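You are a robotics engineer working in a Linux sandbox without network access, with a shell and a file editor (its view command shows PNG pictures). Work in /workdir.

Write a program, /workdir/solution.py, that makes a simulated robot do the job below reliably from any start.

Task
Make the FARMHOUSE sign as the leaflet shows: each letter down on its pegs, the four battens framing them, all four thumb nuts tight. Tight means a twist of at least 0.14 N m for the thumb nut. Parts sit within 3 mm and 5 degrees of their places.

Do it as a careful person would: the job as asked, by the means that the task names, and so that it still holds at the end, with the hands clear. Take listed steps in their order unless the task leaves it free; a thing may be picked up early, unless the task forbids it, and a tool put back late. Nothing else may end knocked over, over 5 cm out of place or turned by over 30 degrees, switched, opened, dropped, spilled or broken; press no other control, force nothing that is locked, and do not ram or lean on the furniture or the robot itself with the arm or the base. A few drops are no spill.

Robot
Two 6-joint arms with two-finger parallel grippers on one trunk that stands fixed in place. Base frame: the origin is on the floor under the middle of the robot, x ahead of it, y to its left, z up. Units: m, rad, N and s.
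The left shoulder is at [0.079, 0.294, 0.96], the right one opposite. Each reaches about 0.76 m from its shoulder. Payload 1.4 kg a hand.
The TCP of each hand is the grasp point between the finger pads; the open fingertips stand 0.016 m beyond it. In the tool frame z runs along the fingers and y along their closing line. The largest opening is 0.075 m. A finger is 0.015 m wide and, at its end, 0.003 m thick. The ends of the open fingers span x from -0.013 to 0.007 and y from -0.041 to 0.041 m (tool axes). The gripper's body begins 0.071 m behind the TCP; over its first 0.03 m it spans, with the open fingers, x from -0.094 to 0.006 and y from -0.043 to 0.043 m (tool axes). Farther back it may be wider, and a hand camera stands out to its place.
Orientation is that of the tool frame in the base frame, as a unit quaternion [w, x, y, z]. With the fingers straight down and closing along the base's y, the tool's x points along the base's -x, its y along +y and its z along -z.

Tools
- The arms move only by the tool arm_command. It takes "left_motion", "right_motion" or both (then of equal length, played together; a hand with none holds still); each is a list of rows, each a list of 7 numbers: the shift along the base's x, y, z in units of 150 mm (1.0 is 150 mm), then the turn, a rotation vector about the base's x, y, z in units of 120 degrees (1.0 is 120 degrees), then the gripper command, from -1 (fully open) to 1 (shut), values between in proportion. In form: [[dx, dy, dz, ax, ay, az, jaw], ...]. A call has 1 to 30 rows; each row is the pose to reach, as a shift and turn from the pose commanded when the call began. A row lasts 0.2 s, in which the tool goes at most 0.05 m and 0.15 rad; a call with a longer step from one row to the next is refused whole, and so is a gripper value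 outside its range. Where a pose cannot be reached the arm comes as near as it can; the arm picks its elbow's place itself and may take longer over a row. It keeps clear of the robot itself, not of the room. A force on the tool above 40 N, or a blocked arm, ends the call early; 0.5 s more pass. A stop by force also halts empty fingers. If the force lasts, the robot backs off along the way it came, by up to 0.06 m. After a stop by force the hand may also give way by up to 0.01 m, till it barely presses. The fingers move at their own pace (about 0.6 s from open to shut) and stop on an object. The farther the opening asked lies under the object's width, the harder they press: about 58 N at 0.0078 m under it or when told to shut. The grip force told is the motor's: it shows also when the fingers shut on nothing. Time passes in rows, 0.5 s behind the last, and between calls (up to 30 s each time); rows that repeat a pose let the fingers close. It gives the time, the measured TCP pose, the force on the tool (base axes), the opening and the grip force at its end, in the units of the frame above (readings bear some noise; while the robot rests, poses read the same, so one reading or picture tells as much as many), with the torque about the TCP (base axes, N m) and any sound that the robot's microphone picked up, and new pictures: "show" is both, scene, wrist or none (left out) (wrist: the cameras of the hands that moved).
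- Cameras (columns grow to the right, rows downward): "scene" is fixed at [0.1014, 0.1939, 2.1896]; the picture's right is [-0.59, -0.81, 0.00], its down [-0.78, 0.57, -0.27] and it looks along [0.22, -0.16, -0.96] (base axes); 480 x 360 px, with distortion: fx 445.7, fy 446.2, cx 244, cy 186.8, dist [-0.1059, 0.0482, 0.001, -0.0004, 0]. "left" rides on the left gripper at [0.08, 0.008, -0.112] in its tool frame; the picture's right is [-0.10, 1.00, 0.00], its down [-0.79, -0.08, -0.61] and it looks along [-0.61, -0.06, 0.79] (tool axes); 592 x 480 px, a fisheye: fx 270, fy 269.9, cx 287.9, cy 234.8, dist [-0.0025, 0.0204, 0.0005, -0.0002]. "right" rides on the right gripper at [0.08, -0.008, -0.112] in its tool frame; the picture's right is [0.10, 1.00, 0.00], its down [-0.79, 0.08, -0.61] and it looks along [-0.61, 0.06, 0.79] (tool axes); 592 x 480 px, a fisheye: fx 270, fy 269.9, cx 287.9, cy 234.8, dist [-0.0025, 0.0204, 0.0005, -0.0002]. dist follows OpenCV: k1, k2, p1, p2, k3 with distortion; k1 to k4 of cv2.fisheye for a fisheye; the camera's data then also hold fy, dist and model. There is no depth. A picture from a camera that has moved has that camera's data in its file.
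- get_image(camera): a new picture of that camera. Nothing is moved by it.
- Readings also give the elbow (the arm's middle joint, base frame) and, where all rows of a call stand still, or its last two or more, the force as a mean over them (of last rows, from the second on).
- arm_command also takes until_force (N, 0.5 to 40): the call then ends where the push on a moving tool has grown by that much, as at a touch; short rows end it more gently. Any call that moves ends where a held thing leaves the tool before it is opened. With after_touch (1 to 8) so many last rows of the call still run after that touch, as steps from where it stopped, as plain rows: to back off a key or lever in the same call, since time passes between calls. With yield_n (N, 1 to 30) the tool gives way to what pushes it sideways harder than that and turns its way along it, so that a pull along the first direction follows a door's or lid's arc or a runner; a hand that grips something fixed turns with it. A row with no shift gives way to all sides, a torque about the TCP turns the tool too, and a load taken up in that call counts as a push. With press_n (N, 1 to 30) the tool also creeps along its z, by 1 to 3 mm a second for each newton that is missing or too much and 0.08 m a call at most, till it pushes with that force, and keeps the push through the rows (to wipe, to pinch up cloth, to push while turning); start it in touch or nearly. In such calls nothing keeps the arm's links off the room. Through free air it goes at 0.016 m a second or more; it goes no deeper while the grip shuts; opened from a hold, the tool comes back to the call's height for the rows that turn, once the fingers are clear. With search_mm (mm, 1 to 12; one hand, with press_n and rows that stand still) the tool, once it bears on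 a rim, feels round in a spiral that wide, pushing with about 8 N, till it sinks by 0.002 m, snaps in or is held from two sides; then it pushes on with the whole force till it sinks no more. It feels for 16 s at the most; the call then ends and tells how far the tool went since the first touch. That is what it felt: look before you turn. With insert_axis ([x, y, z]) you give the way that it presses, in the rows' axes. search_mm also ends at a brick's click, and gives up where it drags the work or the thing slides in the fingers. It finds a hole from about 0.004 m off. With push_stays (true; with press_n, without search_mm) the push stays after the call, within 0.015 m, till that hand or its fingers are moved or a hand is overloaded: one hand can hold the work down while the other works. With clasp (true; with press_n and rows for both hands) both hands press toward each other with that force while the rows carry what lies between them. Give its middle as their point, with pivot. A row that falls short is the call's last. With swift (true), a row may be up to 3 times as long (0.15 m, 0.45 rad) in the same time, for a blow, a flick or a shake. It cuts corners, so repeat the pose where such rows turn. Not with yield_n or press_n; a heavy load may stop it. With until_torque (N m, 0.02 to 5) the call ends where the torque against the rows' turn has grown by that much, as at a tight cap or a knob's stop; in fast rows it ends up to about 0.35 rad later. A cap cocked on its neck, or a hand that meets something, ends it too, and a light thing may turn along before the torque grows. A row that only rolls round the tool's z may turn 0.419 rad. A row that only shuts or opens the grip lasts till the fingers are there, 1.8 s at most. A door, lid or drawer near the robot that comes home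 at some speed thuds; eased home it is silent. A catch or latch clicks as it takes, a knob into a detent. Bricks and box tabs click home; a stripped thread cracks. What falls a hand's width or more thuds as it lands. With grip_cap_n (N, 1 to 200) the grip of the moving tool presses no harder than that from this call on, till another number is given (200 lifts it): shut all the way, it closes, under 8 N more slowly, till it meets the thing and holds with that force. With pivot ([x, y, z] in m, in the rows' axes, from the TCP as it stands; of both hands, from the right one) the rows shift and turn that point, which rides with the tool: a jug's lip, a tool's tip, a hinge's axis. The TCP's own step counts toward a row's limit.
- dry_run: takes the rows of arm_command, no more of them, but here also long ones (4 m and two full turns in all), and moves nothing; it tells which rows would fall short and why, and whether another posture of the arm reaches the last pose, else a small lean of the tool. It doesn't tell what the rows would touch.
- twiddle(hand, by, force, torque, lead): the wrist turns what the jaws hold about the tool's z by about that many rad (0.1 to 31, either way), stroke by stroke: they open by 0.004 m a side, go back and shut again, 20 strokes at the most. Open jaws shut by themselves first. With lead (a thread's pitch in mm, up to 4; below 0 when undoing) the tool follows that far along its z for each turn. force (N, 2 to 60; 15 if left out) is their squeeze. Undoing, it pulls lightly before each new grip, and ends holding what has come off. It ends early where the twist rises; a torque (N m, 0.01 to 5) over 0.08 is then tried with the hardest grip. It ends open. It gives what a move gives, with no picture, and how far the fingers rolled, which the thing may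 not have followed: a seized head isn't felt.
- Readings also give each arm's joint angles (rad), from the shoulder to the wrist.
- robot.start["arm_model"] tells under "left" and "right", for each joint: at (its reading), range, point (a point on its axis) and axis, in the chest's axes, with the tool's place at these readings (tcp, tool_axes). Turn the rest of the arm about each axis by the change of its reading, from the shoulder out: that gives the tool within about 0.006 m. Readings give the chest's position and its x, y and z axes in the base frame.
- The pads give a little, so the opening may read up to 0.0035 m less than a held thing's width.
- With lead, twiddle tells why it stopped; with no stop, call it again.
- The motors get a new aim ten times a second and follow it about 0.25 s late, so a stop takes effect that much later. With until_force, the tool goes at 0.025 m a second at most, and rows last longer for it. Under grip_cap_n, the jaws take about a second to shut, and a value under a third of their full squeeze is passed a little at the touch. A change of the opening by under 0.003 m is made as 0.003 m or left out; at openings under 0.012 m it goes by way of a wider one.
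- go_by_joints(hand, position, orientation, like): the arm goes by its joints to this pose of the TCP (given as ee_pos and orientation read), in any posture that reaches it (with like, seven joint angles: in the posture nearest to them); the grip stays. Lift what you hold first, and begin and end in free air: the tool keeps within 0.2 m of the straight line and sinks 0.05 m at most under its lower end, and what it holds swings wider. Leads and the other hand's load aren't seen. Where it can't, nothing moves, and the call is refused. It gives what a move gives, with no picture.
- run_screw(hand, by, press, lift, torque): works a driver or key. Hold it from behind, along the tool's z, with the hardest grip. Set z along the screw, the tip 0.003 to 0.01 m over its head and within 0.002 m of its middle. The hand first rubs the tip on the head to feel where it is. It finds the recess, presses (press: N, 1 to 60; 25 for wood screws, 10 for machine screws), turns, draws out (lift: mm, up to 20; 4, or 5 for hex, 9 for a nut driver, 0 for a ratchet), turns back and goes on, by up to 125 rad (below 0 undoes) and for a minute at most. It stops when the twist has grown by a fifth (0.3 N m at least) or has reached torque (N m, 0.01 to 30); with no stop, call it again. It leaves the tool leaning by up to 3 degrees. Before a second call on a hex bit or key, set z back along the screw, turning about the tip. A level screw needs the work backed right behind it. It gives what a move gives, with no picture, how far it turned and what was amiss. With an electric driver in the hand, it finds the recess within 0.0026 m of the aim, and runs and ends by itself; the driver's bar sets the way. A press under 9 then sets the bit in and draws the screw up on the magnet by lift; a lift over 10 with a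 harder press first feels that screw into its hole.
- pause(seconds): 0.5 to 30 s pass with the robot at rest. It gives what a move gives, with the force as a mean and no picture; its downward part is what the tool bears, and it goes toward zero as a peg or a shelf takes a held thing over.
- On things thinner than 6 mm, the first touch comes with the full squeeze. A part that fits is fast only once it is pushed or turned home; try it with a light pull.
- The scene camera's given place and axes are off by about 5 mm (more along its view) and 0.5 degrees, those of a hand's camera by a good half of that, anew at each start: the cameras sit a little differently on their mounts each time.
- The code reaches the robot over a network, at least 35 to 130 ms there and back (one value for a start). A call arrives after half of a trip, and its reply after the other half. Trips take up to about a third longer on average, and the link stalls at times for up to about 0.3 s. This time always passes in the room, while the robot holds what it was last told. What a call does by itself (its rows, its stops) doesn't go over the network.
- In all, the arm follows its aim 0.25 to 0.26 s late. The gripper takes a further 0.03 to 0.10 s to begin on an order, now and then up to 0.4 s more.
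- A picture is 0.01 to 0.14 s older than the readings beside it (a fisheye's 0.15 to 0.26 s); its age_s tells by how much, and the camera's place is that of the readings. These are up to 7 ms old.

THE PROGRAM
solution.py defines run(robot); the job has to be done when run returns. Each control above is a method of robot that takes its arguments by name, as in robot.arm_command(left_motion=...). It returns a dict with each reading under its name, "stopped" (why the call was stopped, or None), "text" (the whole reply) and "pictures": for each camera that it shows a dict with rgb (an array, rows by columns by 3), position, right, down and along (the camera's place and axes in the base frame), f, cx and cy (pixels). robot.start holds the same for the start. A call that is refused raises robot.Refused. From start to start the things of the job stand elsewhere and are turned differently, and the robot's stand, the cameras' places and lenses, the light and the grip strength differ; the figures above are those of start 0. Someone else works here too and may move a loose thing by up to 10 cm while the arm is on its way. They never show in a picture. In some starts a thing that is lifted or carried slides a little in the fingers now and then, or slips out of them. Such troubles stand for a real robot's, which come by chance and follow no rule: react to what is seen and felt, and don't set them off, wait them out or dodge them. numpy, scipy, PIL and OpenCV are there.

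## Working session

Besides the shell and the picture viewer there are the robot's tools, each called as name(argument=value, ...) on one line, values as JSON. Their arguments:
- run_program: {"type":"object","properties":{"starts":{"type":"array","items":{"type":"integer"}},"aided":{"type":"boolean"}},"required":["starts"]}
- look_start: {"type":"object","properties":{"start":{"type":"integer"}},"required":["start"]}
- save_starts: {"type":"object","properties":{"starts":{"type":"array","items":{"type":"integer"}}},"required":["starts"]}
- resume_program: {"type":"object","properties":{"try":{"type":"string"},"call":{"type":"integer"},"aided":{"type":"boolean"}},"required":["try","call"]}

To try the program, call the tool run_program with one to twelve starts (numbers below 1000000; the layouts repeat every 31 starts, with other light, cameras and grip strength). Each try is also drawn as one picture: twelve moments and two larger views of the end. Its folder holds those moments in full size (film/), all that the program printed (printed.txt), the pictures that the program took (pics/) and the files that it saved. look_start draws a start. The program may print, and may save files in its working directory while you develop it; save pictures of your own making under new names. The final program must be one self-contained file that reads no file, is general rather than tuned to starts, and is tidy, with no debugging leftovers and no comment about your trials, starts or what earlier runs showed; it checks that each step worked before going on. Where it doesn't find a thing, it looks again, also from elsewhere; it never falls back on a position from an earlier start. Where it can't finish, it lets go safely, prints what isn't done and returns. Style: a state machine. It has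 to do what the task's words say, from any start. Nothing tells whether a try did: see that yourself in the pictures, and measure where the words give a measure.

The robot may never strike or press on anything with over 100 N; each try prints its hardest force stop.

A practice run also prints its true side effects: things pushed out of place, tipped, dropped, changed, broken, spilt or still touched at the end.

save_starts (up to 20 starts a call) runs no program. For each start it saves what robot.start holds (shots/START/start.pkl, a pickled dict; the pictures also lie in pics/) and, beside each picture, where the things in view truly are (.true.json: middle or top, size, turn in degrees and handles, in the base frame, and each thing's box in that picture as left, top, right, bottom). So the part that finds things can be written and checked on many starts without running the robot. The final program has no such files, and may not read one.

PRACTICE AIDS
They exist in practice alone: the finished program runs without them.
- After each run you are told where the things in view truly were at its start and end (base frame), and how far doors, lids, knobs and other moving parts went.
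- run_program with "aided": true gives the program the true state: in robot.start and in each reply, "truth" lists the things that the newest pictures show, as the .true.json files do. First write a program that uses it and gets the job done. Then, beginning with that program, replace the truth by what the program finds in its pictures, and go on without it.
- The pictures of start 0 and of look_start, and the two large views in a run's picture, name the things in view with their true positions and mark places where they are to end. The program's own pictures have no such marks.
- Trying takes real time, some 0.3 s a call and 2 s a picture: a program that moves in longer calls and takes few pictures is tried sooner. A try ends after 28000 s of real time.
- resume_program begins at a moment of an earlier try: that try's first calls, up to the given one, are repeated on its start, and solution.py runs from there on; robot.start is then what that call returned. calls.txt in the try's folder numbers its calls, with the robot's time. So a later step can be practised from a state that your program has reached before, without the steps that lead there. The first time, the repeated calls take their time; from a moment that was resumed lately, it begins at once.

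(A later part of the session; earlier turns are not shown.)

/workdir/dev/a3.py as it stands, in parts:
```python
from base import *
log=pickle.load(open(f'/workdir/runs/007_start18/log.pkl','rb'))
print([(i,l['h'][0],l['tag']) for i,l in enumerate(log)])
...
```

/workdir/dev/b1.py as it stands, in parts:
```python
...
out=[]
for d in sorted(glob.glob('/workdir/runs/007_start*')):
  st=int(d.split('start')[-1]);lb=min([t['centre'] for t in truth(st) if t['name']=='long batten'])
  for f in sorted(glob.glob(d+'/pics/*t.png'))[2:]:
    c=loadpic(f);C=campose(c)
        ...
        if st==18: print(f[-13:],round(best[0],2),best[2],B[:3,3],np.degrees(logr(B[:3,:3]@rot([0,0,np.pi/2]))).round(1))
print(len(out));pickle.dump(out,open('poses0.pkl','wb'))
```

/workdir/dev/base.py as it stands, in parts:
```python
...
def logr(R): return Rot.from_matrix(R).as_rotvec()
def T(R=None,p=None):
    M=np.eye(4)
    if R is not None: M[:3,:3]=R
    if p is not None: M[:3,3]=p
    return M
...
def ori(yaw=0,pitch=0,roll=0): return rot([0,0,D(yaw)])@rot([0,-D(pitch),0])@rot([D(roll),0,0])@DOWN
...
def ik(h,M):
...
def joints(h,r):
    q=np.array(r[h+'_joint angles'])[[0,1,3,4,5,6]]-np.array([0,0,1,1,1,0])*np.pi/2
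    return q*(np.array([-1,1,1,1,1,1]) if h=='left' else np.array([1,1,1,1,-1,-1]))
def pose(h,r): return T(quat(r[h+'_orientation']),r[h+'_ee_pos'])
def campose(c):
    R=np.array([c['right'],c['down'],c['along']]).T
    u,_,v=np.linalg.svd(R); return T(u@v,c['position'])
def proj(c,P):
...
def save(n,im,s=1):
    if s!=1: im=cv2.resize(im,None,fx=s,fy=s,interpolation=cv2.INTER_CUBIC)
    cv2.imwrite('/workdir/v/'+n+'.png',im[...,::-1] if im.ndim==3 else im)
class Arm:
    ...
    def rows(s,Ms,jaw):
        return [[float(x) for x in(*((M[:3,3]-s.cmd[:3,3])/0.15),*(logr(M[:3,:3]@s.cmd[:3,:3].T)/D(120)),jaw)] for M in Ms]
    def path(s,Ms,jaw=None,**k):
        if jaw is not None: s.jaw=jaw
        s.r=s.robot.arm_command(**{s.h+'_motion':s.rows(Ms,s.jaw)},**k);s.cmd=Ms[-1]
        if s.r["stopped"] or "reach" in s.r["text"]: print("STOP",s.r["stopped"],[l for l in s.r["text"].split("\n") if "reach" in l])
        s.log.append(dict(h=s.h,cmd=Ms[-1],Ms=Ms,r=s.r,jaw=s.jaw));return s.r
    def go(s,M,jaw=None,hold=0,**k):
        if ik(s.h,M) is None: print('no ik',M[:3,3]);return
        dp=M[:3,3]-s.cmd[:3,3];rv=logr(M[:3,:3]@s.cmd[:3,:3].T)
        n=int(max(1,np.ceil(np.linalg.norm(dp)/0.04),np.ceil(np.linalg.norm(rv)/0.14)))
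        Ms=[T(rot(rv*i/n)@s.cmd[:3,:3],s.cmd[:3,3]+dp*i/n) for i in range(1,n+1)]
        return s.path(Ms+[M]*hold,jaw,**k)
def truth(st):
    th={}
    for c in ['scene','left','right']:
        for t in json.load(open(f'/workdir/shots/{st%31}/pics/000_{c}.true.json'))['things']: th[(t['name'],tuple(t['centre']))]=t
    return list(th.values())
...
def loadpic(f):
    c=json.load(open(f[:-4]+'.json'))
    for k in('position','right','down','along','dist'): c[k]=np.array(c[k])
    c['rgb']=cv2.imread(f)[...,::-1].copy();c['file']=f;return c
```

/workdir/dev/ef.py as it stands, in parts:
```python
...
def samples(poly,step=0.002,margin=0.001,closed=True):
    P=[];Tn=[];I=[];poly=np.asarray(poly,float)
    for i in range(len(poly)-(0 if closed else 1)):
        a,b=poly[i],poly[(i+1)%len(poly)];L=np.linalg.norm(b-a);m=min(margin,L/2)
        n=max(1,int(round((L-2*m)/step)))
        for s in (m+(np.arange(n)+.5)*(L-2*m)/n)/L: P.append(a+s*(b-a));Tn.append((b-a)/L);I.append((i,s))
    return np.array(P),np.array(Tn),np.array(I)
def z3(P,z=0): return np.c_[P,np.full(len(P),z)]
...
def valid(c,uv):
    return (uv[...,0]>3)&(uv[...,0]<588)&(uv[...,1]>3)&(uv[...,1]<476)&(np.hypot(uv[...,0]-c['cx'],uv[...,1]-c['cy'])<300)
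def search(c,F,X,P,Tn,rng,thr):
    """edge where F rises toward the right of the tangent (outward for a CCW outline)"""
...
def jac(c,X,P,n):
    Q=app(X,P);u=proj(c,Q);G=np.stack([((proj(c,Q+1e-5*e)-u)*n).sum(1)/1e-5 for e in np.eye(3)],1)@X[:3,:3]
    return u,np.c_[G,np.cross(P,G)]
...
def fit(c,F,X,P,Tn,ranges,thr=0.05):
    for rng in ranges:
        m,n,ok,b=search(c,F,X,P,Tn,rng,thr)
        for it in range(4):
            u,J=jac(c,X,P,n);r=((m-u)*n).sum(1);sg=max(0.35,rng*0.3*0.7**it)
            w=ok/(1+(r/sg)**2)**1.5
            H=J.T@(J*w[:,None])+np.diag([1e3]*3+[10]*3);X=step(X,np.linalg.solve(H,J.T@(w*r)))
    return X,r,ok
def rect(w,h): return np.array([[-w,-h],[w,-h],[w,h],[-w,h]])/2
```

View /workdir/v/a.png

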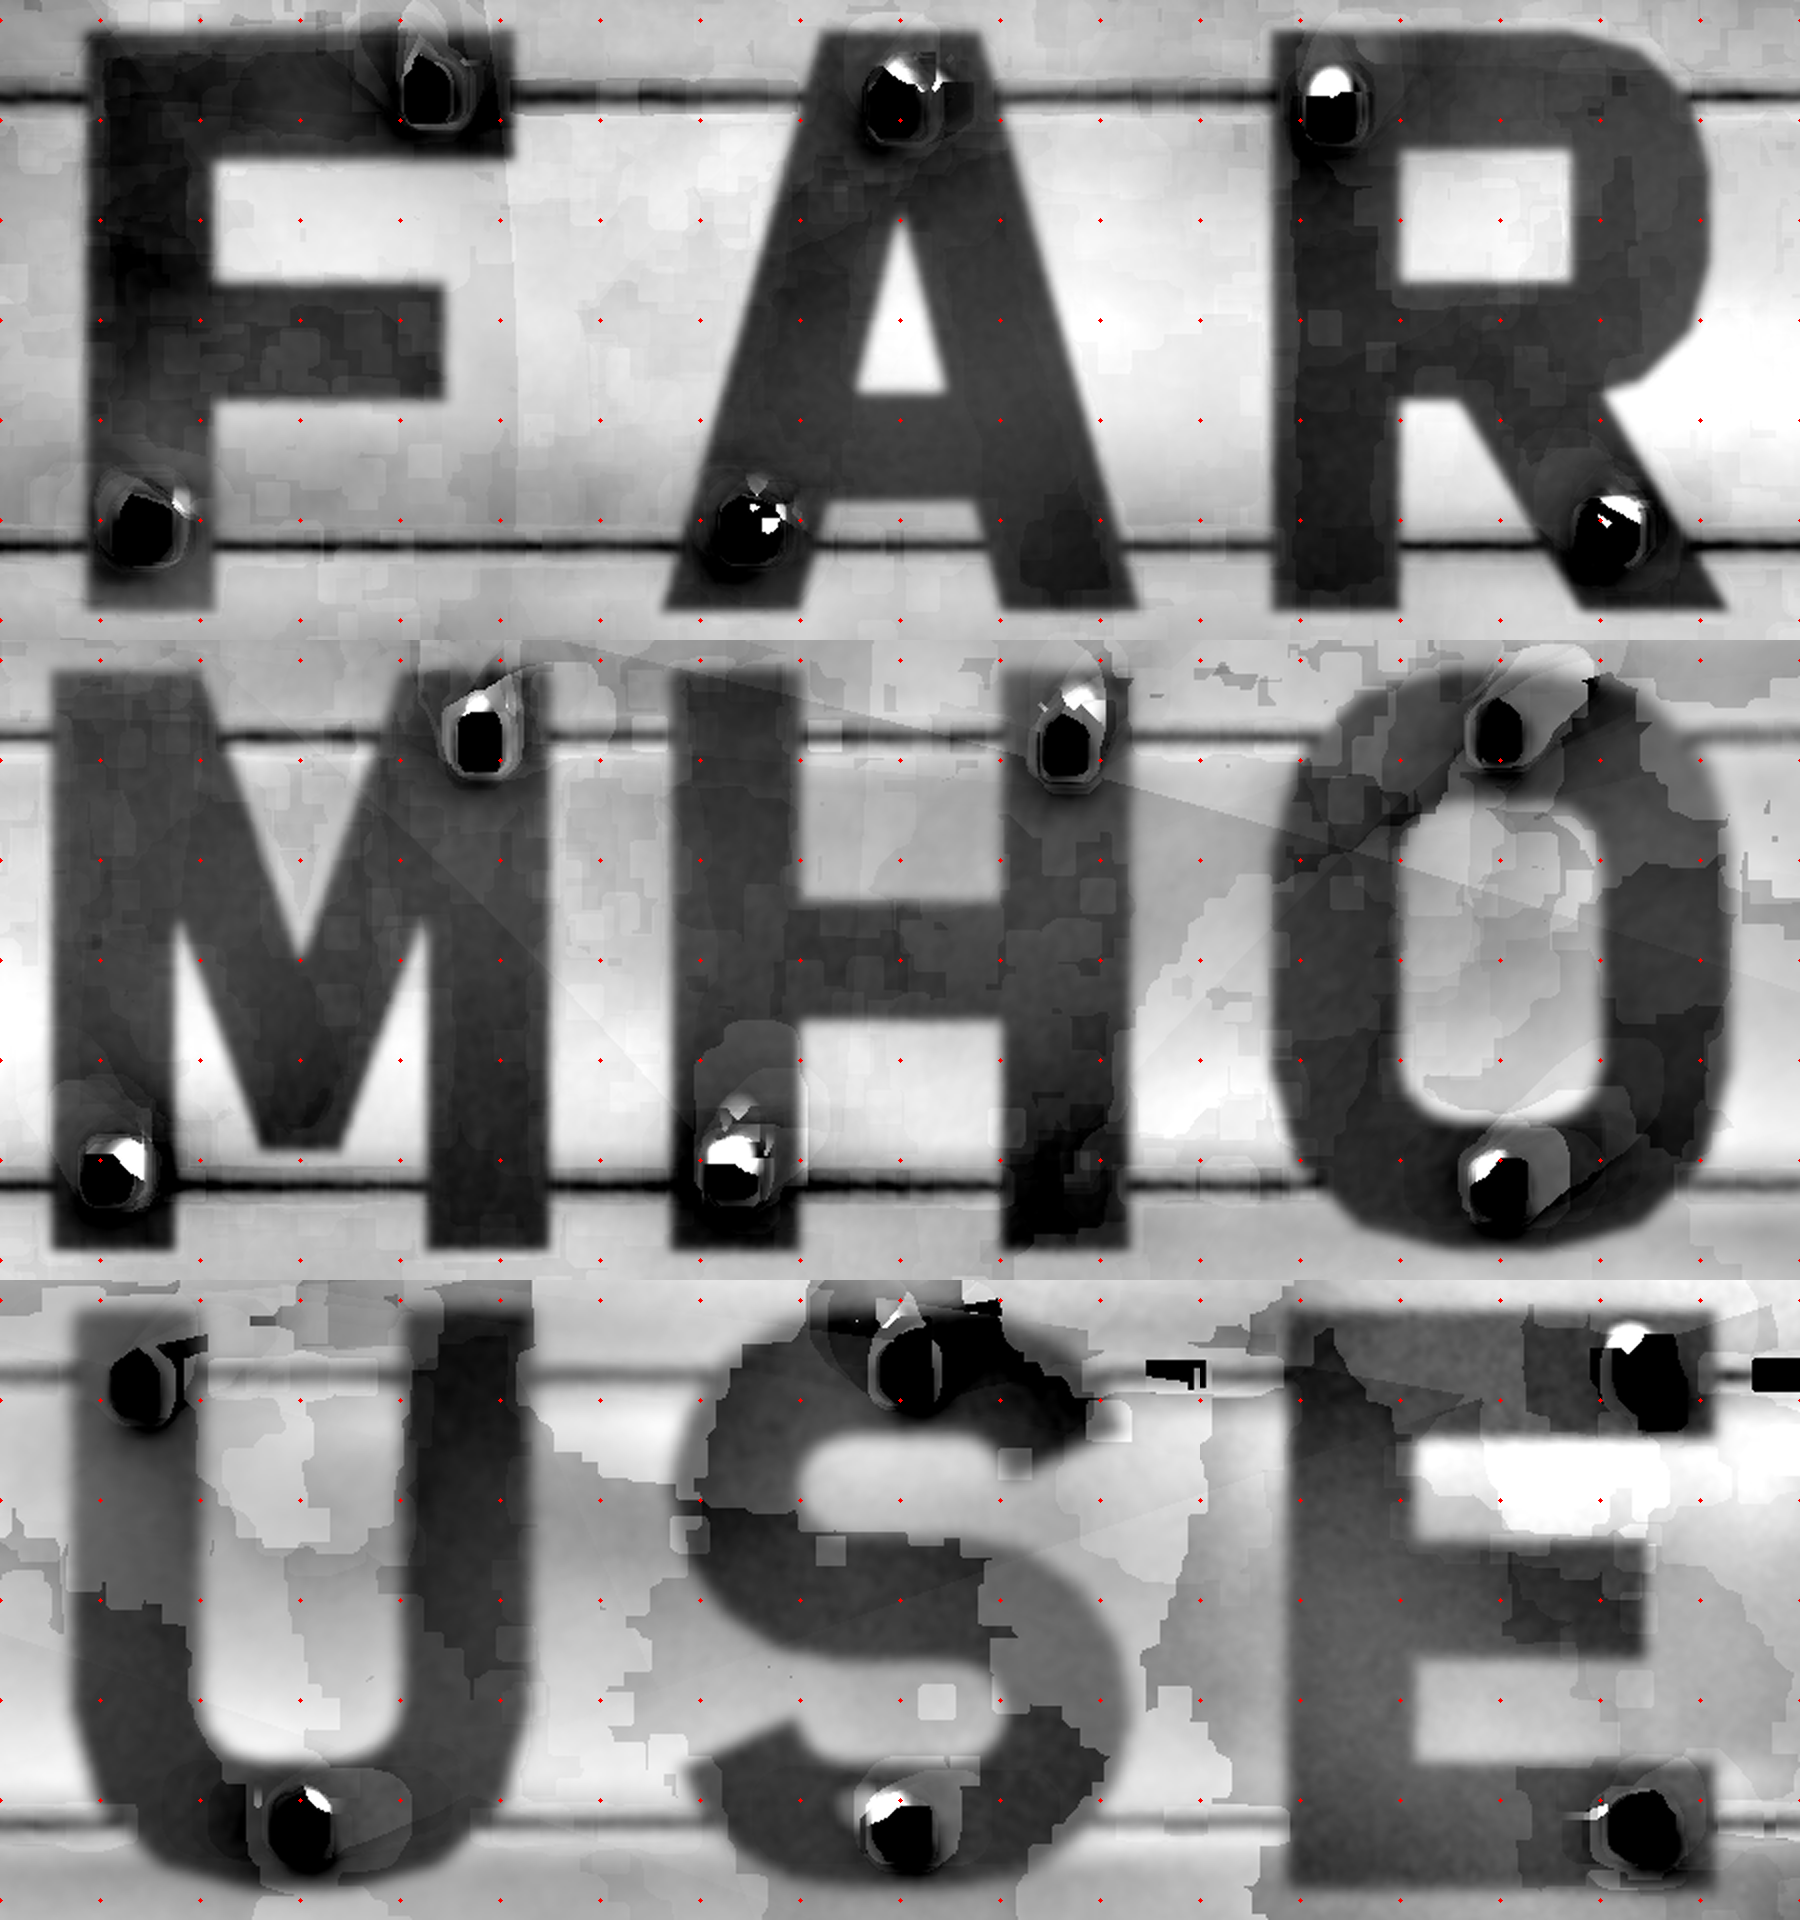

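```bash
cd /workdir; cat > dev/glyph.py <<'E'
from ef import *
def arc(x,y,r,a0,a1,n): 
    a=np.radians(np.linspace(a0,a1,n+1));return list(zip(x+r*np.cos(a),y+r*np.sin(a)))
def twice(p): return p+[(-x,-y) for x,y in p]
SH=[(21.3,17)]+arc(5,11.2,17.9,40,90,3)+arc(-5,11.2,17.9,90,270,10)+arc(5,-11.4,5,90,-90,4)+[(-5,-16.4),(-8.5,-15),(-10.2,-12.2)]
G={'F':[[(-21.5,-29),(-8.5,-29),(-8.5,-8),(14.5,-8),(14.5,4),(-8.5,4),(-8.5,16),(21.5,16),(21.5,29),(-21.5,29)]],
'A':[[(-24,-29),(-10,-29),(-7.25,-18),(7.25,-18),(10,-29),(24,-29),(8,29),(-8,29)],[(4.5,-7),(-4.5,-7),(0,11)]],
'R':[[(-23,-29),(-10,-29),(-10,-8),(-4,-8),(8,-29),(23,-29),(10.4,-7.1)]+arc(7,6,14,-60,0,2)+arc(7,15,14,0,90,3)+[(-23,29)],[(7,4),(-10,4),(-10,17),(7,17)]],
'M':[[(-25,-29),(-12.5,-29),(-12.5,4),(-4,-19),(4,-19),(12.5,4),(12.5,-29),(25,-29),(25,29),(10,29),(0,0),(-10,29),(-25,29)]],
'H':[twice([(-23,-29),(-10,-29),(-10,-6),(10,-6),(10,-29),(23,-29)])],
'O':[twice(arc(-5,-11,18,180,270,3)+arc(5,-11,18,270,360,3)),twice(arc(5,-11,5,360,270,2)+arc(-5,-11,5,270,180,2))],
'U':[arc(-5,-11,18,180,270,3)+arc(5,-11,18,270,360,3)+[(23,29),(10,29)]+arc(5,-11,5,360,270,2)+arc(-5,-11,5,270,180,2)+[(-10,29),(-23,29)]],
'S':[twice(SH)],
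'E':[[(-21.5,-29),(21.5,-29),(21.5,-16),(-8.5,-16),(-8.5,-6),(14.5,-6),(14.5,6),(-8.5,6),(-8.5,16),(21.5,16),(21.5,29),(-21.5,29)]]}
HOLES={'F':[(-15,-21),(13,22.5)],'A':[(-14.8,-21),(0,21)],'R':[(11,-21),(-16.5,21)],'M':[(-18.5,-21),(18.5,21)],'H':[(-16.5,-21),(16.5,21)],'O':[(0,-22.5),(0,22.5)],'U':[(0,-22.5),(-16.5,21)],'S':[(0,-22.5),(0,22.5)],'E':[(14,-22.5),(14,22.5)]}
WORD='FARMHOUSE'
E
cat > dev/b3.py <<'E'
from glyph import *
names=[(k,j) for k in G for j in range(len(G[k]))]+[('B',0)]
polys=[np.array(G[k][j])/1000+[0.06*(WORD.index(k)-4),0] for k,j in names[:-1]]+[rect(.6,.134)]
S=[samples(p,0.0015,0.0012) for p in polys[:-1]]+[samples(polys[-1],0.006,0.004)]
P=z3(np.vstack([s[0] for s in S]));Tn=z3(np.vstack([s[1] for s in S]));I=np.vstack([np.c_[np.full(len(s[2]),i),s[2]] for i,s in enumerate(S)])
out=pickle.load(open('poses0.pkl','rb'));new=[]
acc=[[] for _ in P];isb=I[:,0]==len(S)-1
for f,X in out:
    c=loadpic(f);F=cv2.GaussianBlur(c['rgb'][...,0].astype(np.float32),(0,0),0.5)/60
    X,r,ok=fit(c,F,X,P[~isb],Tn[~isb],(2,2));new.append((f,X))
    m,n,ok,b=search(c,F,X,P,Tn,2,0.08);u,J=jac(c,X,P,n);r=((m-u)*n).sum(1)
    g=J[:,0]*Tn[:,1]-J[:,1]*Tn[:,0]
    for i in np.where(ok&(g>np.where(isb,700,1500)))[0]: acc[i].append(r[i]/g[i]*1000)
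pickle.dump(new,open('poses1.pkl','wb'))
md=np.array([np.median(a) if len(a)>1 else np.nan for a in acc])
import warnings;warnings.simplefilter('ignore')
for i,n in enumerate(names):
    o=[]
    for e in range(len(polys[i])):
        k=(I[:,0]==i)&(I[:,1]==e);v=md[k];h=len(v)//2
        o.append('%.2f'%np.nanmedian(v) if len(v)<8 else '%.2f/%.2f'%(np.nanmedian(v[:h]),np.nanmedian(v[h:])))
    print(n,' '.join(o))
E
cd dev; time python3 b3.py
```

```text
('F', 0) -0.05 -0.06/-0.09 nan/0.03 -0.05 nan/nan nan nan/nan nan nan/nan nan/0.03
('A', 0) 0.01/-0.03 -0.01 0.05/-0.00 0.01 0.02/-0.02 -0.00/-0.02 0.02/nan -0.01/-0.00
('A', 1) -0.03 0.03/-0.02 -0.02/0.03
('R', 0) 0.02 0.06/-0.01 -0.01 0.13/0.04 0.00/-0.03 -0.03/-0.12 -0.01 0.02 -0.03 0.03 0.04 0.06 0.05 0.03/0.03 0.01/-0.02
('R', 1) -0.02/-0.03 -0.01 0.01/-0.02 0.02
('M', 0) 0.01 0.01/-0.01 -0.27/-0.17 -0.02 -0.15/-0.27 -0.04/0.04 0.00 -0.01/0.03 nan/nan 0.04/-0.01 -0.00/-0.01 0.01/0.05 0.03/0.03
('H', 0) 0.03 -0.01/-0.06 0.06/0.08 -0.01/-0.01 0.03 0.02/nan nan nan/nan nan/nan 0.04/-0.04 nan -0.03/-0.02
('O', 0) nan nan nan nan nan nan nan nan/nan nan nan nan nan nan nan nan nan/nan
('O', 1) nan nan nan nan nan nan/nan nan nan nan nan nan nan/nan
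('U', 0) nan nan nan nan nan nan nan nan/nan nan nan/nan nan nan nan nan nan nan/nan nan nan/nan
('S', 0) nan nan nan nan nan nan nan nan nan nan nan nan nan nan nan nan nan nan nan nan nan nan nan nan nan nan nan nan nan nan nan nan nan nan nan nan nan nan nan nan nan nan nan nan nan nan nan nan
('E', 0) nan/nan nan nan/nan nan nan/nan nan nan/nan nan nan/nan nan nan/nan nan/0.00
('B', 0) 0.55/0.97 -0.62/-0.46 -0.58/-0.35 -0.49/-0.36
real	0m1.741s
user	0m1.831s
sys	0m0.088s
```

```bash
cd /workdir/dev; sed -i 's/np.where(isb,700,1500)/np.where(isb,700,1000)/; s/Tn,2,0.08)/Tn,2,0.05)/' b3.py; python3 b3.py | tail -7; cat > b4.py <<'E'
from glyph import *
out=pickle.load(open('poses1.pkl','rb'))
pics=[(loadpic(f),X) for f,X in out]
# side views of pegs and studs, stacked over many pictures
def side(p,H,w=0.006,lim=0.17,amin=25):
    acc=0;W=0
    for c,X in pics:
        cam=inv(X)[:3,3];v=cam-p;d=np.linalg.norm(v);a=np.degrees(np.arctan2(np.hypot(*v[:2]),v[2]))
        if d>lim or a<amin: continue
        e=np.array([-v[1],v[0],0]);e/=np.linalg.norm(e)
        A,Z=np.meshgrid(np.arange(-w,w,0.0001),np.arange(H,-0.004,-0.0001))
        uv=proj(c,app(X,p+A[...,None]*e+Z[...,None]*[0,0,1.])).astype(np.float32)
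        if not valid(c,uv).all() or uv[...,1].max()>190: continue
        im=cv2.remap(c['rgb'].astype(np.float32),uv[...,0],uv[...,1],cv2.INTER_CUBIC);k=np.sin(D(a))**4/d**4
        acc=acc+k*im;W+=k
    if W==0: return np.zeros((len(np.arange(H,-0.004,-0.0001)),len(np.arange(-w,w,0.0001)),3),np.uint8)
    return gam(np.clip(acc/W,0,255))
ims=[side(np.array([x/1000+0.06*(i-4),y/1000,0]),0.036) for i,k in enumerate(WORD[:5]) for x,y in HOLES[k]]+[side(np.array([x,y,0]),0.036,lim=0.2) for x in(-.29,.29) for y in(-.057,.057)]
im=np.hstack(ims)
for z in range(0,36,5): im[360-z*10,::6]=(255,0,0)
save('a',im)
# peg positions from the sideways offset of the shaft in each picture
for i,k in enumerate(WORD+'..'):
  for x,y in (HOLES[k] if k!='.' else [(-290 if i==9 else 290,s*57) for s in(-1,1)]):
    p=np.array([x/1000+(0.06*(i-4) if k!='.' else 0),y/1000,0]);A_=[];b_=[];wd=[]
    for c,X in pics:
        cam=inv(X)[:3,3];v=cam-p;d=np.linalg.norm(v);a=np.degrees(np.arctan2(np.hypot(*v[:2]),v[2]))
        if d>0.24 or a<22: continue
        e=np.array([-v[1],v[0],0]);e/=np.linalg.norm(e);s=np.arange(-.005,.00501,0.0001)
        A,Z=np.meshgrid(s,np.arange(0.006,0.010,0.001) if k!='.' else np.arange(.002,.012,.001))
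        uv=proj(c,app(X,p+A[...,None]*e+Z[...,None]*[0,0,1.])).astype(np.float32)
        if not valid(c,uv).all() or uv[...,1].max()>190: continue
        im=cv2.remap(c['rgb'].astype(np.float32),uv[...,0],uv[...,1],cv2.INTER_CUBIC).mean(0)
        f=(im[:,1]+5)/(im[:,2]+5) if k!='.' else np.log(im[:,2]+5)
        f=f-np.linspace(f[:10].mean(),f[-10:].mean(),len(f))
        if f.max()<0.3: continue
        w=np.clip(f/f.max()-0.3,0,0.3);A_.append(e[:2]);b_.append((w*s).sum()/w.sum());wd.append((f>f.max()/2).sum()/10)
    if len(b_)>2:
        A_=np.array(A_);b_=np.array(b_);w=np.ones(len(b_))
        for _ in range(5):
            x_=np.linalg.lstsq(A_*w[:,None],b_*w,rcond=None)[0];r=b_-A_@x_;w=1/np.sqrt(1+(r/1e-4)**2)
        print(k,x,y,len(b_),(x_*1000).round(2),np.median(abs(r)*1000).round(2),np.median(wd))
E
python3 b4.py
```

```text
('H', 0) -0.02 0.00/-0.01 0.04/0.06 -0.02/0.04 -0.02 -0.00/0.04 0.03 0.03/0.03 -0.05/0.01 0.06/0.05 0.01 0.03/0.01
('O', 0) -0.01 0.06 0.07 -0.06 0.02 -0.06 -0.00 0.02/0.01 0.04 0.03 -0.01 0.04 -0.01 -0.02 0.06 0.03/-0.00
('O', 1) 0.14 0.18 -0.03 0.18 0.16 0.00/0.07 0.33 0.35 0.12 0.26 0.27 0.01/-0.00
('U', 0) -0.02 0.01 0.07 -0.09 -0.00 -0.02 -0.09 -0.01/-0.01 0.03 0.01/-0.00 0.07 0.14 -0.05 0.09 0.12 0.08/0.12 0.09 0.06/-0.02
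('S', 0) 0.41 0.04 -0.02 -0.16 -0.15 -0.15 0.06 0.30 0.04 0.08 0.15 0.12 0.12 -0.04 -0.30 -0.22 -0.32 -0.61 -0.49 -0.13 0.11 -0.23 -0.32 0.58 0.55 0.08 0.11 -0.11 -0.41 -0.21 0.04 0.15 0.12 0.19 0.07 0.22 0.05 -0.04 -0.31 -0.28 -0.39 -0.48 -0.45 0.02 0.00 -0.10 -0.30 0.57
('E', 0) 0.06/0.03 0.03 -0.09/-0.11 -0.02 -0.01/-0.04 -0.04 -0.07/-0.03 -0.02 -0.07/-0.09 0.00 0.06/0.08 -0.04/0.03
('B', 0) 0.55/0.97 -0.62/-0.46 -0.58/-0.35 -0.51/-0.36
F -15 -21 9 [ 0.18 -0.23] 0.15 3.1
F 13 22.5 9 [ 0.58 -0.15] 0.12 3.0
A -14.8 -21 12 [ 0.02 -0.05] 0.08 2.65
A 0 21 13 [ 0.12 -0.29] 0.42 2.2
R 11 -21 24 [-0.24 -0.01] 0.11 2.9
R -16.5 21 19 [-0.01 -0.01] 0.12 3.0
M -18.5 -21 15 [-0.48 -0.04] 0.08 3.0
M 18.5 21 15 [-0.48  0.91] 0.13 2.9
H -16.5 -21 14 [-0.12 -0.03] 0.07 2.6
H 16.5 21 10 [0.04 0.04] 0.06 3.05
O 0 -22.5 11 [-0.09 -0.03] 0.08 2.6
O 0 22.5 7 [0.12 0.39] 0.14 3.0
U 0 -22.5 8 [0.14 0.04] 0.03 3.5
U -16.5 21 3 [2.74 2.84] 0.02 2.8
S 0 -22.5 3 [ 2.33 -0.34] 0.01 2.8
S 0 22.5 3 [0.44 0.44] 0.08 3.4
. -290 -57 10 [-0.74  0.12] 0.1 5.3
```

View /workdir/v/a.png

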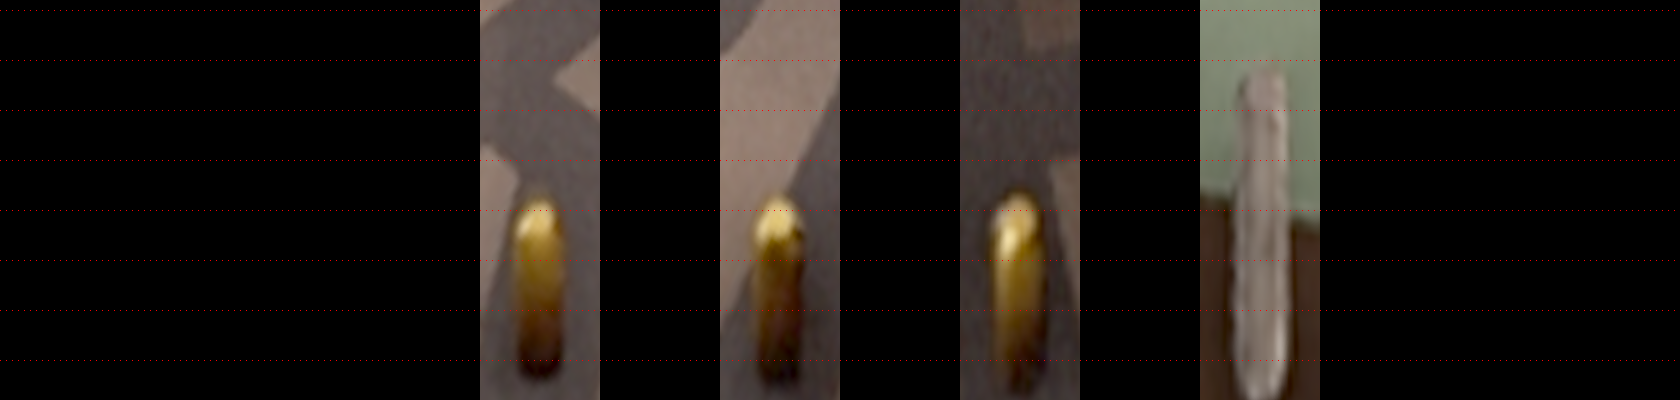

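```bash
cd /workdir/dev; cat > c1.py <<'E'
from glyph import *
best={}
for d in sorted(glob.glob('/workdir/runs/007_start*')):
  st=int(d.split('start')[-1])
  for f in sorted(glob.glob(d+'/pics/*t.png'))[2:]:
    c=json.load(open(f[:-4]+'.json'));C=campose(c)
    for t in truth(st):
        if t['name'][:3] not in('tin','sho'): continue
        P=app(inv(C),t['centre']);u=proj(c,P);dd=np.linalg.norm(P)
        if 55<u[1]<170 and 150<u[0]<450 and dd<0.19: 
            k=(t['name'],st)
            if k not in best or dd<best[k][0]: best[k]=(dd,f,u)
ims=[]
for k in sorted(best):
    dd,f,u=best[k];im=cv2.getRectSubPix(loadpic(f)['rgb'],(150,150),(float(u[0]),float(u[1])))
    im=cv2.resize(im,None,fx=1.7,fy=1.7,interpolation=cv2.INTER_CUBIC);cv2.putText(im,str(k[1]),(5,20),0,0.6,(255,0,0),2);ims.append(im)
print(len(ims));ims=ims[:28]
while len(ims)%7: ims.append(ims[0]*0)
save('a',np.vstack([np.hstack(ims[i:i+7]) for i in range(0,len(ims),7)]))
E
python3 c1.py
```

```text
23
```

View /workdir/v/a.png

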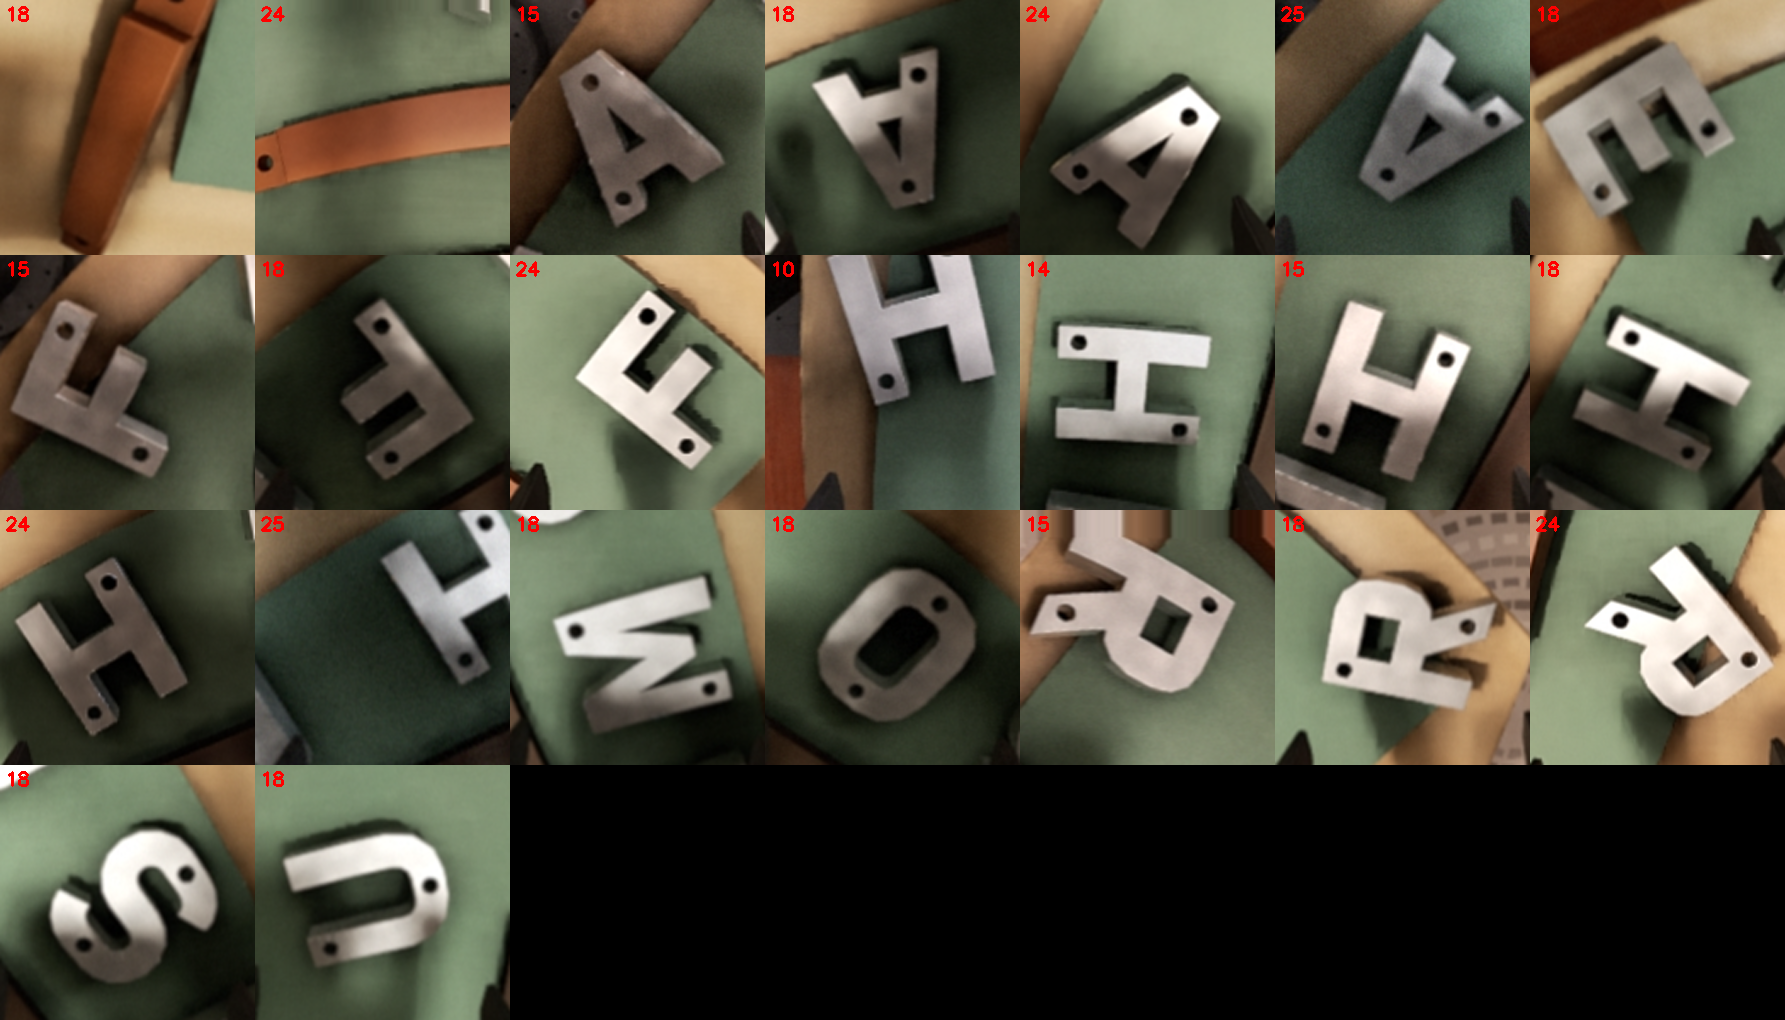

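```bash
cd /workdir/dev; cat > b5.py <<'E'
from glyph import *
polys=[np.array(p)/1000+[0.06*(WORD.index(k)-4),0] for k in G for p in G[k]]
S=[samples(p,0.003,0.0015) for p in polys];nb=sum(len(s[0]) for s in S);S+=[samples(rect(.5992,.1335),0.006,0.004)]
P=z3(np.vstack([s[0] for s in S]));Tn=z3(np.vstack([s[1] for s in S]))
res={}
for d in ['005_start0','005_start3','006_start2','006_start15','006_start17','006_start24','007_start18']:
  st=int(d.split('start')[-1]);lb=min([t['centre'] for t in truth(st) if t['name']=='long batten'])
  log=pickle.load(open(f'/workdir/runs/{d}/log.pkl','rb'));res[d]=[];last={}
  for i,l in enumerate(log):
    h=l['h'];c=l['r']['pictures'].get(h)
    if c is None: continue
    C=campose(c);F=np.log(cv2.GaussianBlur(c['rgb'][...,0].astype(np.float32),(0,0),0.6)+10)
    best=(0,)
    init=([last[h]] if h in last else [])+[T(rot([0,0,-np.pi/2+D(yaw)]),[lb[0]-.102+dx,lb[1]+dy,0.748]) for yaw in(-3,0) for dx in(0,.012,-.012) for dy in(0,.012,-.012)]
    for O in init:
        if valid(c,proj(c,app(inv(C)@O,P))).mean()<0.2: break
        X,r,ok=fit(c,F,inv(C)@O,P[::2],Tn[::2],(14,10,6,3))
        u=proj(c,app(X,P[::2]));v=valid(c,u)&(u[:,1]<205);sc=(ok&(abs(r)<0.8)&v).sum()/max(v.sum(),120)
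        if sc>best[0]: best=(sc,X)
        if best[0]>0.7: break
    if best[0]>0.6:
        F=cv2.GaussianBlur(c['rgb'][...,0].astype(np.float32),(0,0),0.5)/60
        X,r,ok=fit(c,F,best[1],P[:nb],Tn[:nb],(2,2));last[h]=C@X
        res[d].append(dict(i=i,h=h,X=X,C=C,q=joints(h,l['r']),M=pose(h,l['r']),cmd=l['cmd'],tag=l.get('tag'),c=c if 'low' in l.get('tag','') else None))
  print(d,len(res[d]))
pickle.dump(res,open('poses2.pkl','wb'))
for d in ['005_start0','005_start3']:
    R=res[d];B=R[0]['C']@R[0]['X'];E=inv(R[0]['M'])@R[0]['C'];q0=ik('left',R[0]['C']@inv(E))
    for o in R:
        print(o['i'],'cmd',((ik('left',o['cmd'])-q0)*1000).round().astype(int),'read',((ik('left',o['C']@inv(E))-q0)*1000).round(1),'true-read',((ik('left',B@inv(o['X'])@inv(E))-ik('left',o['C']@inv(E)))*1000).round(1))
E
python3 b5.py
```

```text
005_start0 17
005_start3 0
006_start2 12
006_start15 13
006_start17 20
006_start24 17
007_start18 28
1 cmd [ -4  28 -30 -19  16  18] read [0. 0. 0. 0. 0. 0.] true-read [-0.  0. -0.  0.  0.  0.]
3 cmd [  2  36 -38  -3  32  34] read [  1.9   7.9 -17.4   1.7  13.9  18.4] true-read [-2.4 -2.7  3.3 -2.  -3.5  0. ]
5 cmd [  8  44 -46  13  48  50] read [  5.4  18.9 -32.    5.2  28.   33.8] true-read [-6.6 -3.3  6.3 -8.1 -3.9  1.6]
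7 cmd [ 14  52 -54  29  64  66] read [  7.   26.4 -34.1   7.5  41.8  45.7] true-read [ -7.9  -1.7   1.6 -10.2  -4.    1.7]
9 cmd [ 20  60 -62  45  80  82] read [ 13.2  33.  -42.1  21.   58.5  61.6] true-read [ -8.2  -1.7   3.4 -14.7  -4.    1.8]
11 cmd [ 14  52 -54  29  64  66] read [ 12.5  34.3 -44.8  21.7  58.5  62.6] true-read [-6.8  1.3 -0.9 -7.8  1.3  4.5]
13 cmd [  8  44 -46  13  48  50] read [  8.4  34.8 -45.5  19.   56.3  61.5] true-read [-2.5  2.  -2.1 -4.   3.1  5.1]
15 cmd [  2  36 -38  -3  32  34] read [  6.8  34.3 -45.6  18.2  52.6  50.1] true-read [-1.   2.1 -1.  -4.   6.1  9.2]
17 cmd [ -4  28 -30 -19  16  18] read [  1.1  33.  -43.    4.3  37.2  35.6] true-read [ 1.   3.5 -3.8  2.   5.7  7.8]
19 cmd [-10  20 -22 -35   0   2] read [ -4.2  33.1 -42.8  -2.   19.8  22.1] true-read [ 0.7  1.2  0.1 -2.6  6.3  6.8]
21 cmd [-16  12 -14 -51 -16 -14] read [-10.2  31.5 -27.2 -27.5   6.4   2.6] true-read [-0.2  0.   2.2 -1.5  5.5 10. ]
23 cmd [-22   4  -6 -67 -32 -30] read [-15.6  30.1 -20.4 -42.5 -10.2  -9.8] true-read [-1.7  1.3  0.2  1.4  5.8  8.3]
25 cmd [-28  -4   2 -83 -48 -46] read [-20.2  29.5 -19.4 -53.7 -28.1 -29.8] true-read [-0.5  1.   1.6  2.1  4.2  8.5]
27 cmd [-22   4  -6 -67 -32 -30] read [-19.4  29.8 -15.2 -55.3 -27.2 -29.1] true-read [-2.5  0.2  1.7  0.9  0.9  5.4]
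29 cmd [-16  12 -14 -51 -16 -14] read [-16.2  31.5 -18.3 -52.4 -24.8 -27.7] true-read [-5.6 -1.   3.5 -0.6 -1.6  4.2]
31 cmd [-10  20 -22 -35   0   2] read [-14.7  30.1 -16.5 -51.2 -21.9 -15.6] true-read [-7.1  0.7  1.1 -1.7 -4.7  1.6]
33 cmd [ -4  28 -30 -19  16  18] read [-13.5  31.1 -18.9 -39.8  -1.1  -0.7] true-read [-7.3 -1.8  5.4 -8.3 -5.4  2.8]Traceback (most recent call last):
  File "/workdir/dev/b5.py", line 28, in <module>
    R=res[d];B=R[0]['C']@R[0]['X'];E=inv(R[0]['M'])@R[0]['C'];q0=ik('left',R[0]['C']@inv(E))
               ~^^^
IndexError: list index out of range
```

```bash
cd /workdir/dev; cat > b6.py <<'E'
from glyph import *
from scipy.optimize import least_squares
res=pickle.load(open('poses2.pkl','rb'))
def mount(h):
    s=1 if h=='left' else -1
    R=np.array([[-.1*s,.995,0],[-.787,-.079*s,-.612],[-.609,-.061*s,.791]]).T;u,_,v=np.linalg.svd(R);return T(u@v,[.08,.008*s,-.1113])
DB=np.array([7,30,20,25,21,18])*1e-3
def grav(h,q):
    # torque of unit masses at the wrist and the hand about each joint
    M,J=fk(h,q,True);p=app(M,[-0.044,0,-0.1]);Jp=J[:3]+np.cross(J[3:].T,p-M[:3,3]).T
    return -Jp[2]
for d,R in res.items():
    if d<'006': continue
    for o in R:
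        o['qr']=ik(o['h'],o['C']@inv(mount(o['h'])));o['e']=ik(o['h'],o['cmd'])-o['qr'];o['g']=grav(o['h'],o['qr'])
runs=[d for d in res if d>'006']
def model(x,mode):
    out=[];pri=[];sh=x[:12]
    for n,d in enumerate(runs):
        y=x[12+n*28:12+n*28+28];B=T(rot([0,0,-np.pi/2+y[3]]),y[:3])
        for o in res[d]:
            z=y[4:16] if o['h']=='left' else y[16:28]
            q=o['qr']+z[:6]-sh[:6]*np.tanh(2*o['e']/DB)*(mode>0)+sh[6:]*o['g']*(mode>1)
            C=fk(o['h'],q)@mount(o['h'])@T(rot(z[9:12]),z[6:9]);Cm=B@inv(o['X'])
            tp=inv(mount(o['h']))[:3,3]
            out.append(np.r_[app(C,tp)-app(Cm,tp),logr(C[:3,:3]@Cm[:3,:3].T)])
        for z in (y[4:16],y[16:28]): pri.append(z/np.r_[[.04]*6,[.002]*3,[.003]*3])
        pri.append([(y[2]-0.748)/0.01])
    return np.array(out),np.concatenate(pri+[sh/0.1])
x0=np.zeros(12+28*len(runs))
for n,d in enumerate(runs): x0[12+n*28:15+n*28]=(res[d][0]['C']@res[d][0]['X'])[:3,3]
from scipy.sparse import lil_matrix
for mode in (0,2):
    f=lambda x:(lambda a,b:np.r_[(a/np.r_[[.001]*3,[.003]*3]).ravel(),b])(*model(x,mode))
    x=x0.copy()
    for it in range(3):
        r0=f(x);J=np.zeros((len(r0),len(x)))
        for k in range(len(x)):
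            e=x.copy();e[k]+=1e-6;J[:,k]=(f(e)-r0)/1e-6
        x-=np.linalg.lstsq(J,r0,rcond=None)[0]
    a,_=model(x,mode);print(mode,'rms',a.std(0)*1000,'max',abs(a).max(0)*1000,'shared',x[:12]*1000)
for n,d in enumerate(runs):
    y=x[12+n*28:12+n*28+28];print(d,y[:3],np.degrees(y[3]).round(2));print(' ',(y[4:16]*1000).round(1));print(' ',(y[16:28]*1000).round(1))
E
time python3 b6.py
```

```text
0 rms [0.8578 1.1106 0.9962 4.451  5.0473 4.7158] max [ 2.2464  3.7163  2.3972 17.155  14.0396 13.7788] shared [0. 0. 0. 0. 0. 0. 0. 0. 0. 0. 0. 0.]
2 rms [0.6385 0.7592 0.6869 3.5655 2.8284 2.5597] max [ 1.5317  2.6258  2.859  17.7666  8.7258  5.6172] shared [ 3.1781  2.0034 -0.2896  2.986   3.3625  3.1847  0.     32.1713 -4.9864 94.2331 87.9926 -0.    ]
006_start2 [ 0.4172 -0.0823  0.747 ] 0.49
  [ 13.3 -10.    0.2  14.5  -5.2  24.   -0.6  -1.1  -3.7  -2.2  -0.7  -0.5]
  [ -1.2 -16.4  11.5 -18.3  -7.6 -27.    2.6   0.1  -1.4   3.    1.7   0.6]
006_start15 [ 0.4206 -0.0287  0.7517] 0.8
  [ 19.9   6.6 -27.1  24.8 -13.  -88.    1.5  -0.    1.8   0.8  -4.5  -3.3]
  [  2.6 -25.3   4.1 -28.1   5.5   8.2  -0.1   0.2  -4.1  -0.7   0.2   0.1]
006_start17 [ 0.4679 -0.0456  0.7525] -1.26
  [ -4.  -10.3 -12.4 -16.1 -46.4  36.3   0.5  -3.6  -1.6   1.9   0.7   0.1]
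  [-23.3 -21.2   4.6  19.7 -12.3  75.9   0.4   0.5   0.8  -0.7   1.7   0.7]
006_start24 [ 0.4571 -0.028   0.7505] 1.32
  [ 47.7 -13.3   0.7  72.2 -66.8  32.8  -2.   -0.5   0.5 -10.    6.7   5.6]
  [ 13.2 -20.8  10.2  14.4  -4.1 -21.3   0.   -1.8  -3.7   0.8  -1.5  -1. ]
007_start18 [ 0.415  -0.0374  0.7499] -0.56
  [ -7.9 -18.4  -8.4  12.    8.5  63.6   0.4  -0.6  -6.6   3.3   2.4   1.2]
  [-11.8 -16.3   6.3  16.3  -1.   20.    0.7  -1.3  -0.8  -4.4   4.1   2.8]
real	0m18.728s
user	0m19.220s
sys	0m0.089s
```

```bash
cd /workdir; cat > solution.py <<'E'
import sys; sys.path.insert(0,'/workdir/dev')
from base import *
def run(robot):
    log=[];A={h:Arm(robot,h,log) for h in('left','right')}
    def gj(h,M):
        q=Rot.from_matrix(M[:3,:3]).as_quat();t=time.time()
        try: r=robot.go_by_joints(hand=h,position=[float(x) for x in M[:3,3]],orientation=[float(q[i]) for i in(3,0,1,2)])
        except robot.Refused as e: print('refused',e);return
        A[h].cmd=M;print(h,r['t'],round(time.time()-t,1),((ik(h,M)-joints(h,r))*1000).round())
    def shot(h,tag):
        robot.pause(seconds=0.5);r=robot.get_image(camera=h);log.append(dict(tag=tag,h=h,r=r,last=robot.pause(seconds=0.5)))
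    try:
        gj('right',T(ori(0,0),[0.42,-0.08,0.83]))
        gj('left',T(ori(-90,25),[0.40,0.13,0.85]))
        shot('left','side');print(log[-1]['r'].keys())
        A['right'].go(A['right'].cmd,jaw=1,hold=4);shot('left','side shut')
        gj('right',T(ori(90,0),[0.42,-0.06,0.83]));shot('left','back shut');shot('right','x')
        A['right'].go(A['right'].cmd,jaw=-0.3,hold=4);shot('left','back')
        gj('right',T(ori(-75,0),[0.42,-0.13,0.83]));shot('left','front')
        gj('right',T(ori(0,45),[0.52,-0.08,0.83]));shot('left','pitched')
        gj('left',T(ori(-90,40),[0.43,0.10,0.85]));shot('left','pitched2')
        gj('right',T(ori(0,0),[0.42,-0.06,0.81]));shot('left','side2')
        gj('left',T(ori(0,0),[0.35,0.3,0.85]))
        for x in (0.3,0.25,0.2,0.17,0.14):
          for p in (-20,0,20,40):
            M=T(ori(0,p),[x,0.3,0.76]);q=ik('left',M)
            d=robot.dry_run(left_motion=A['left'].rows([M],-1));print(x,p,q[1:4].round(2),d['text'][:150])
    finally:
        pickle.dump([l for l in log if 'tag' in l],open('log.pkl','wb'))
E
```

```text
(no output)
```

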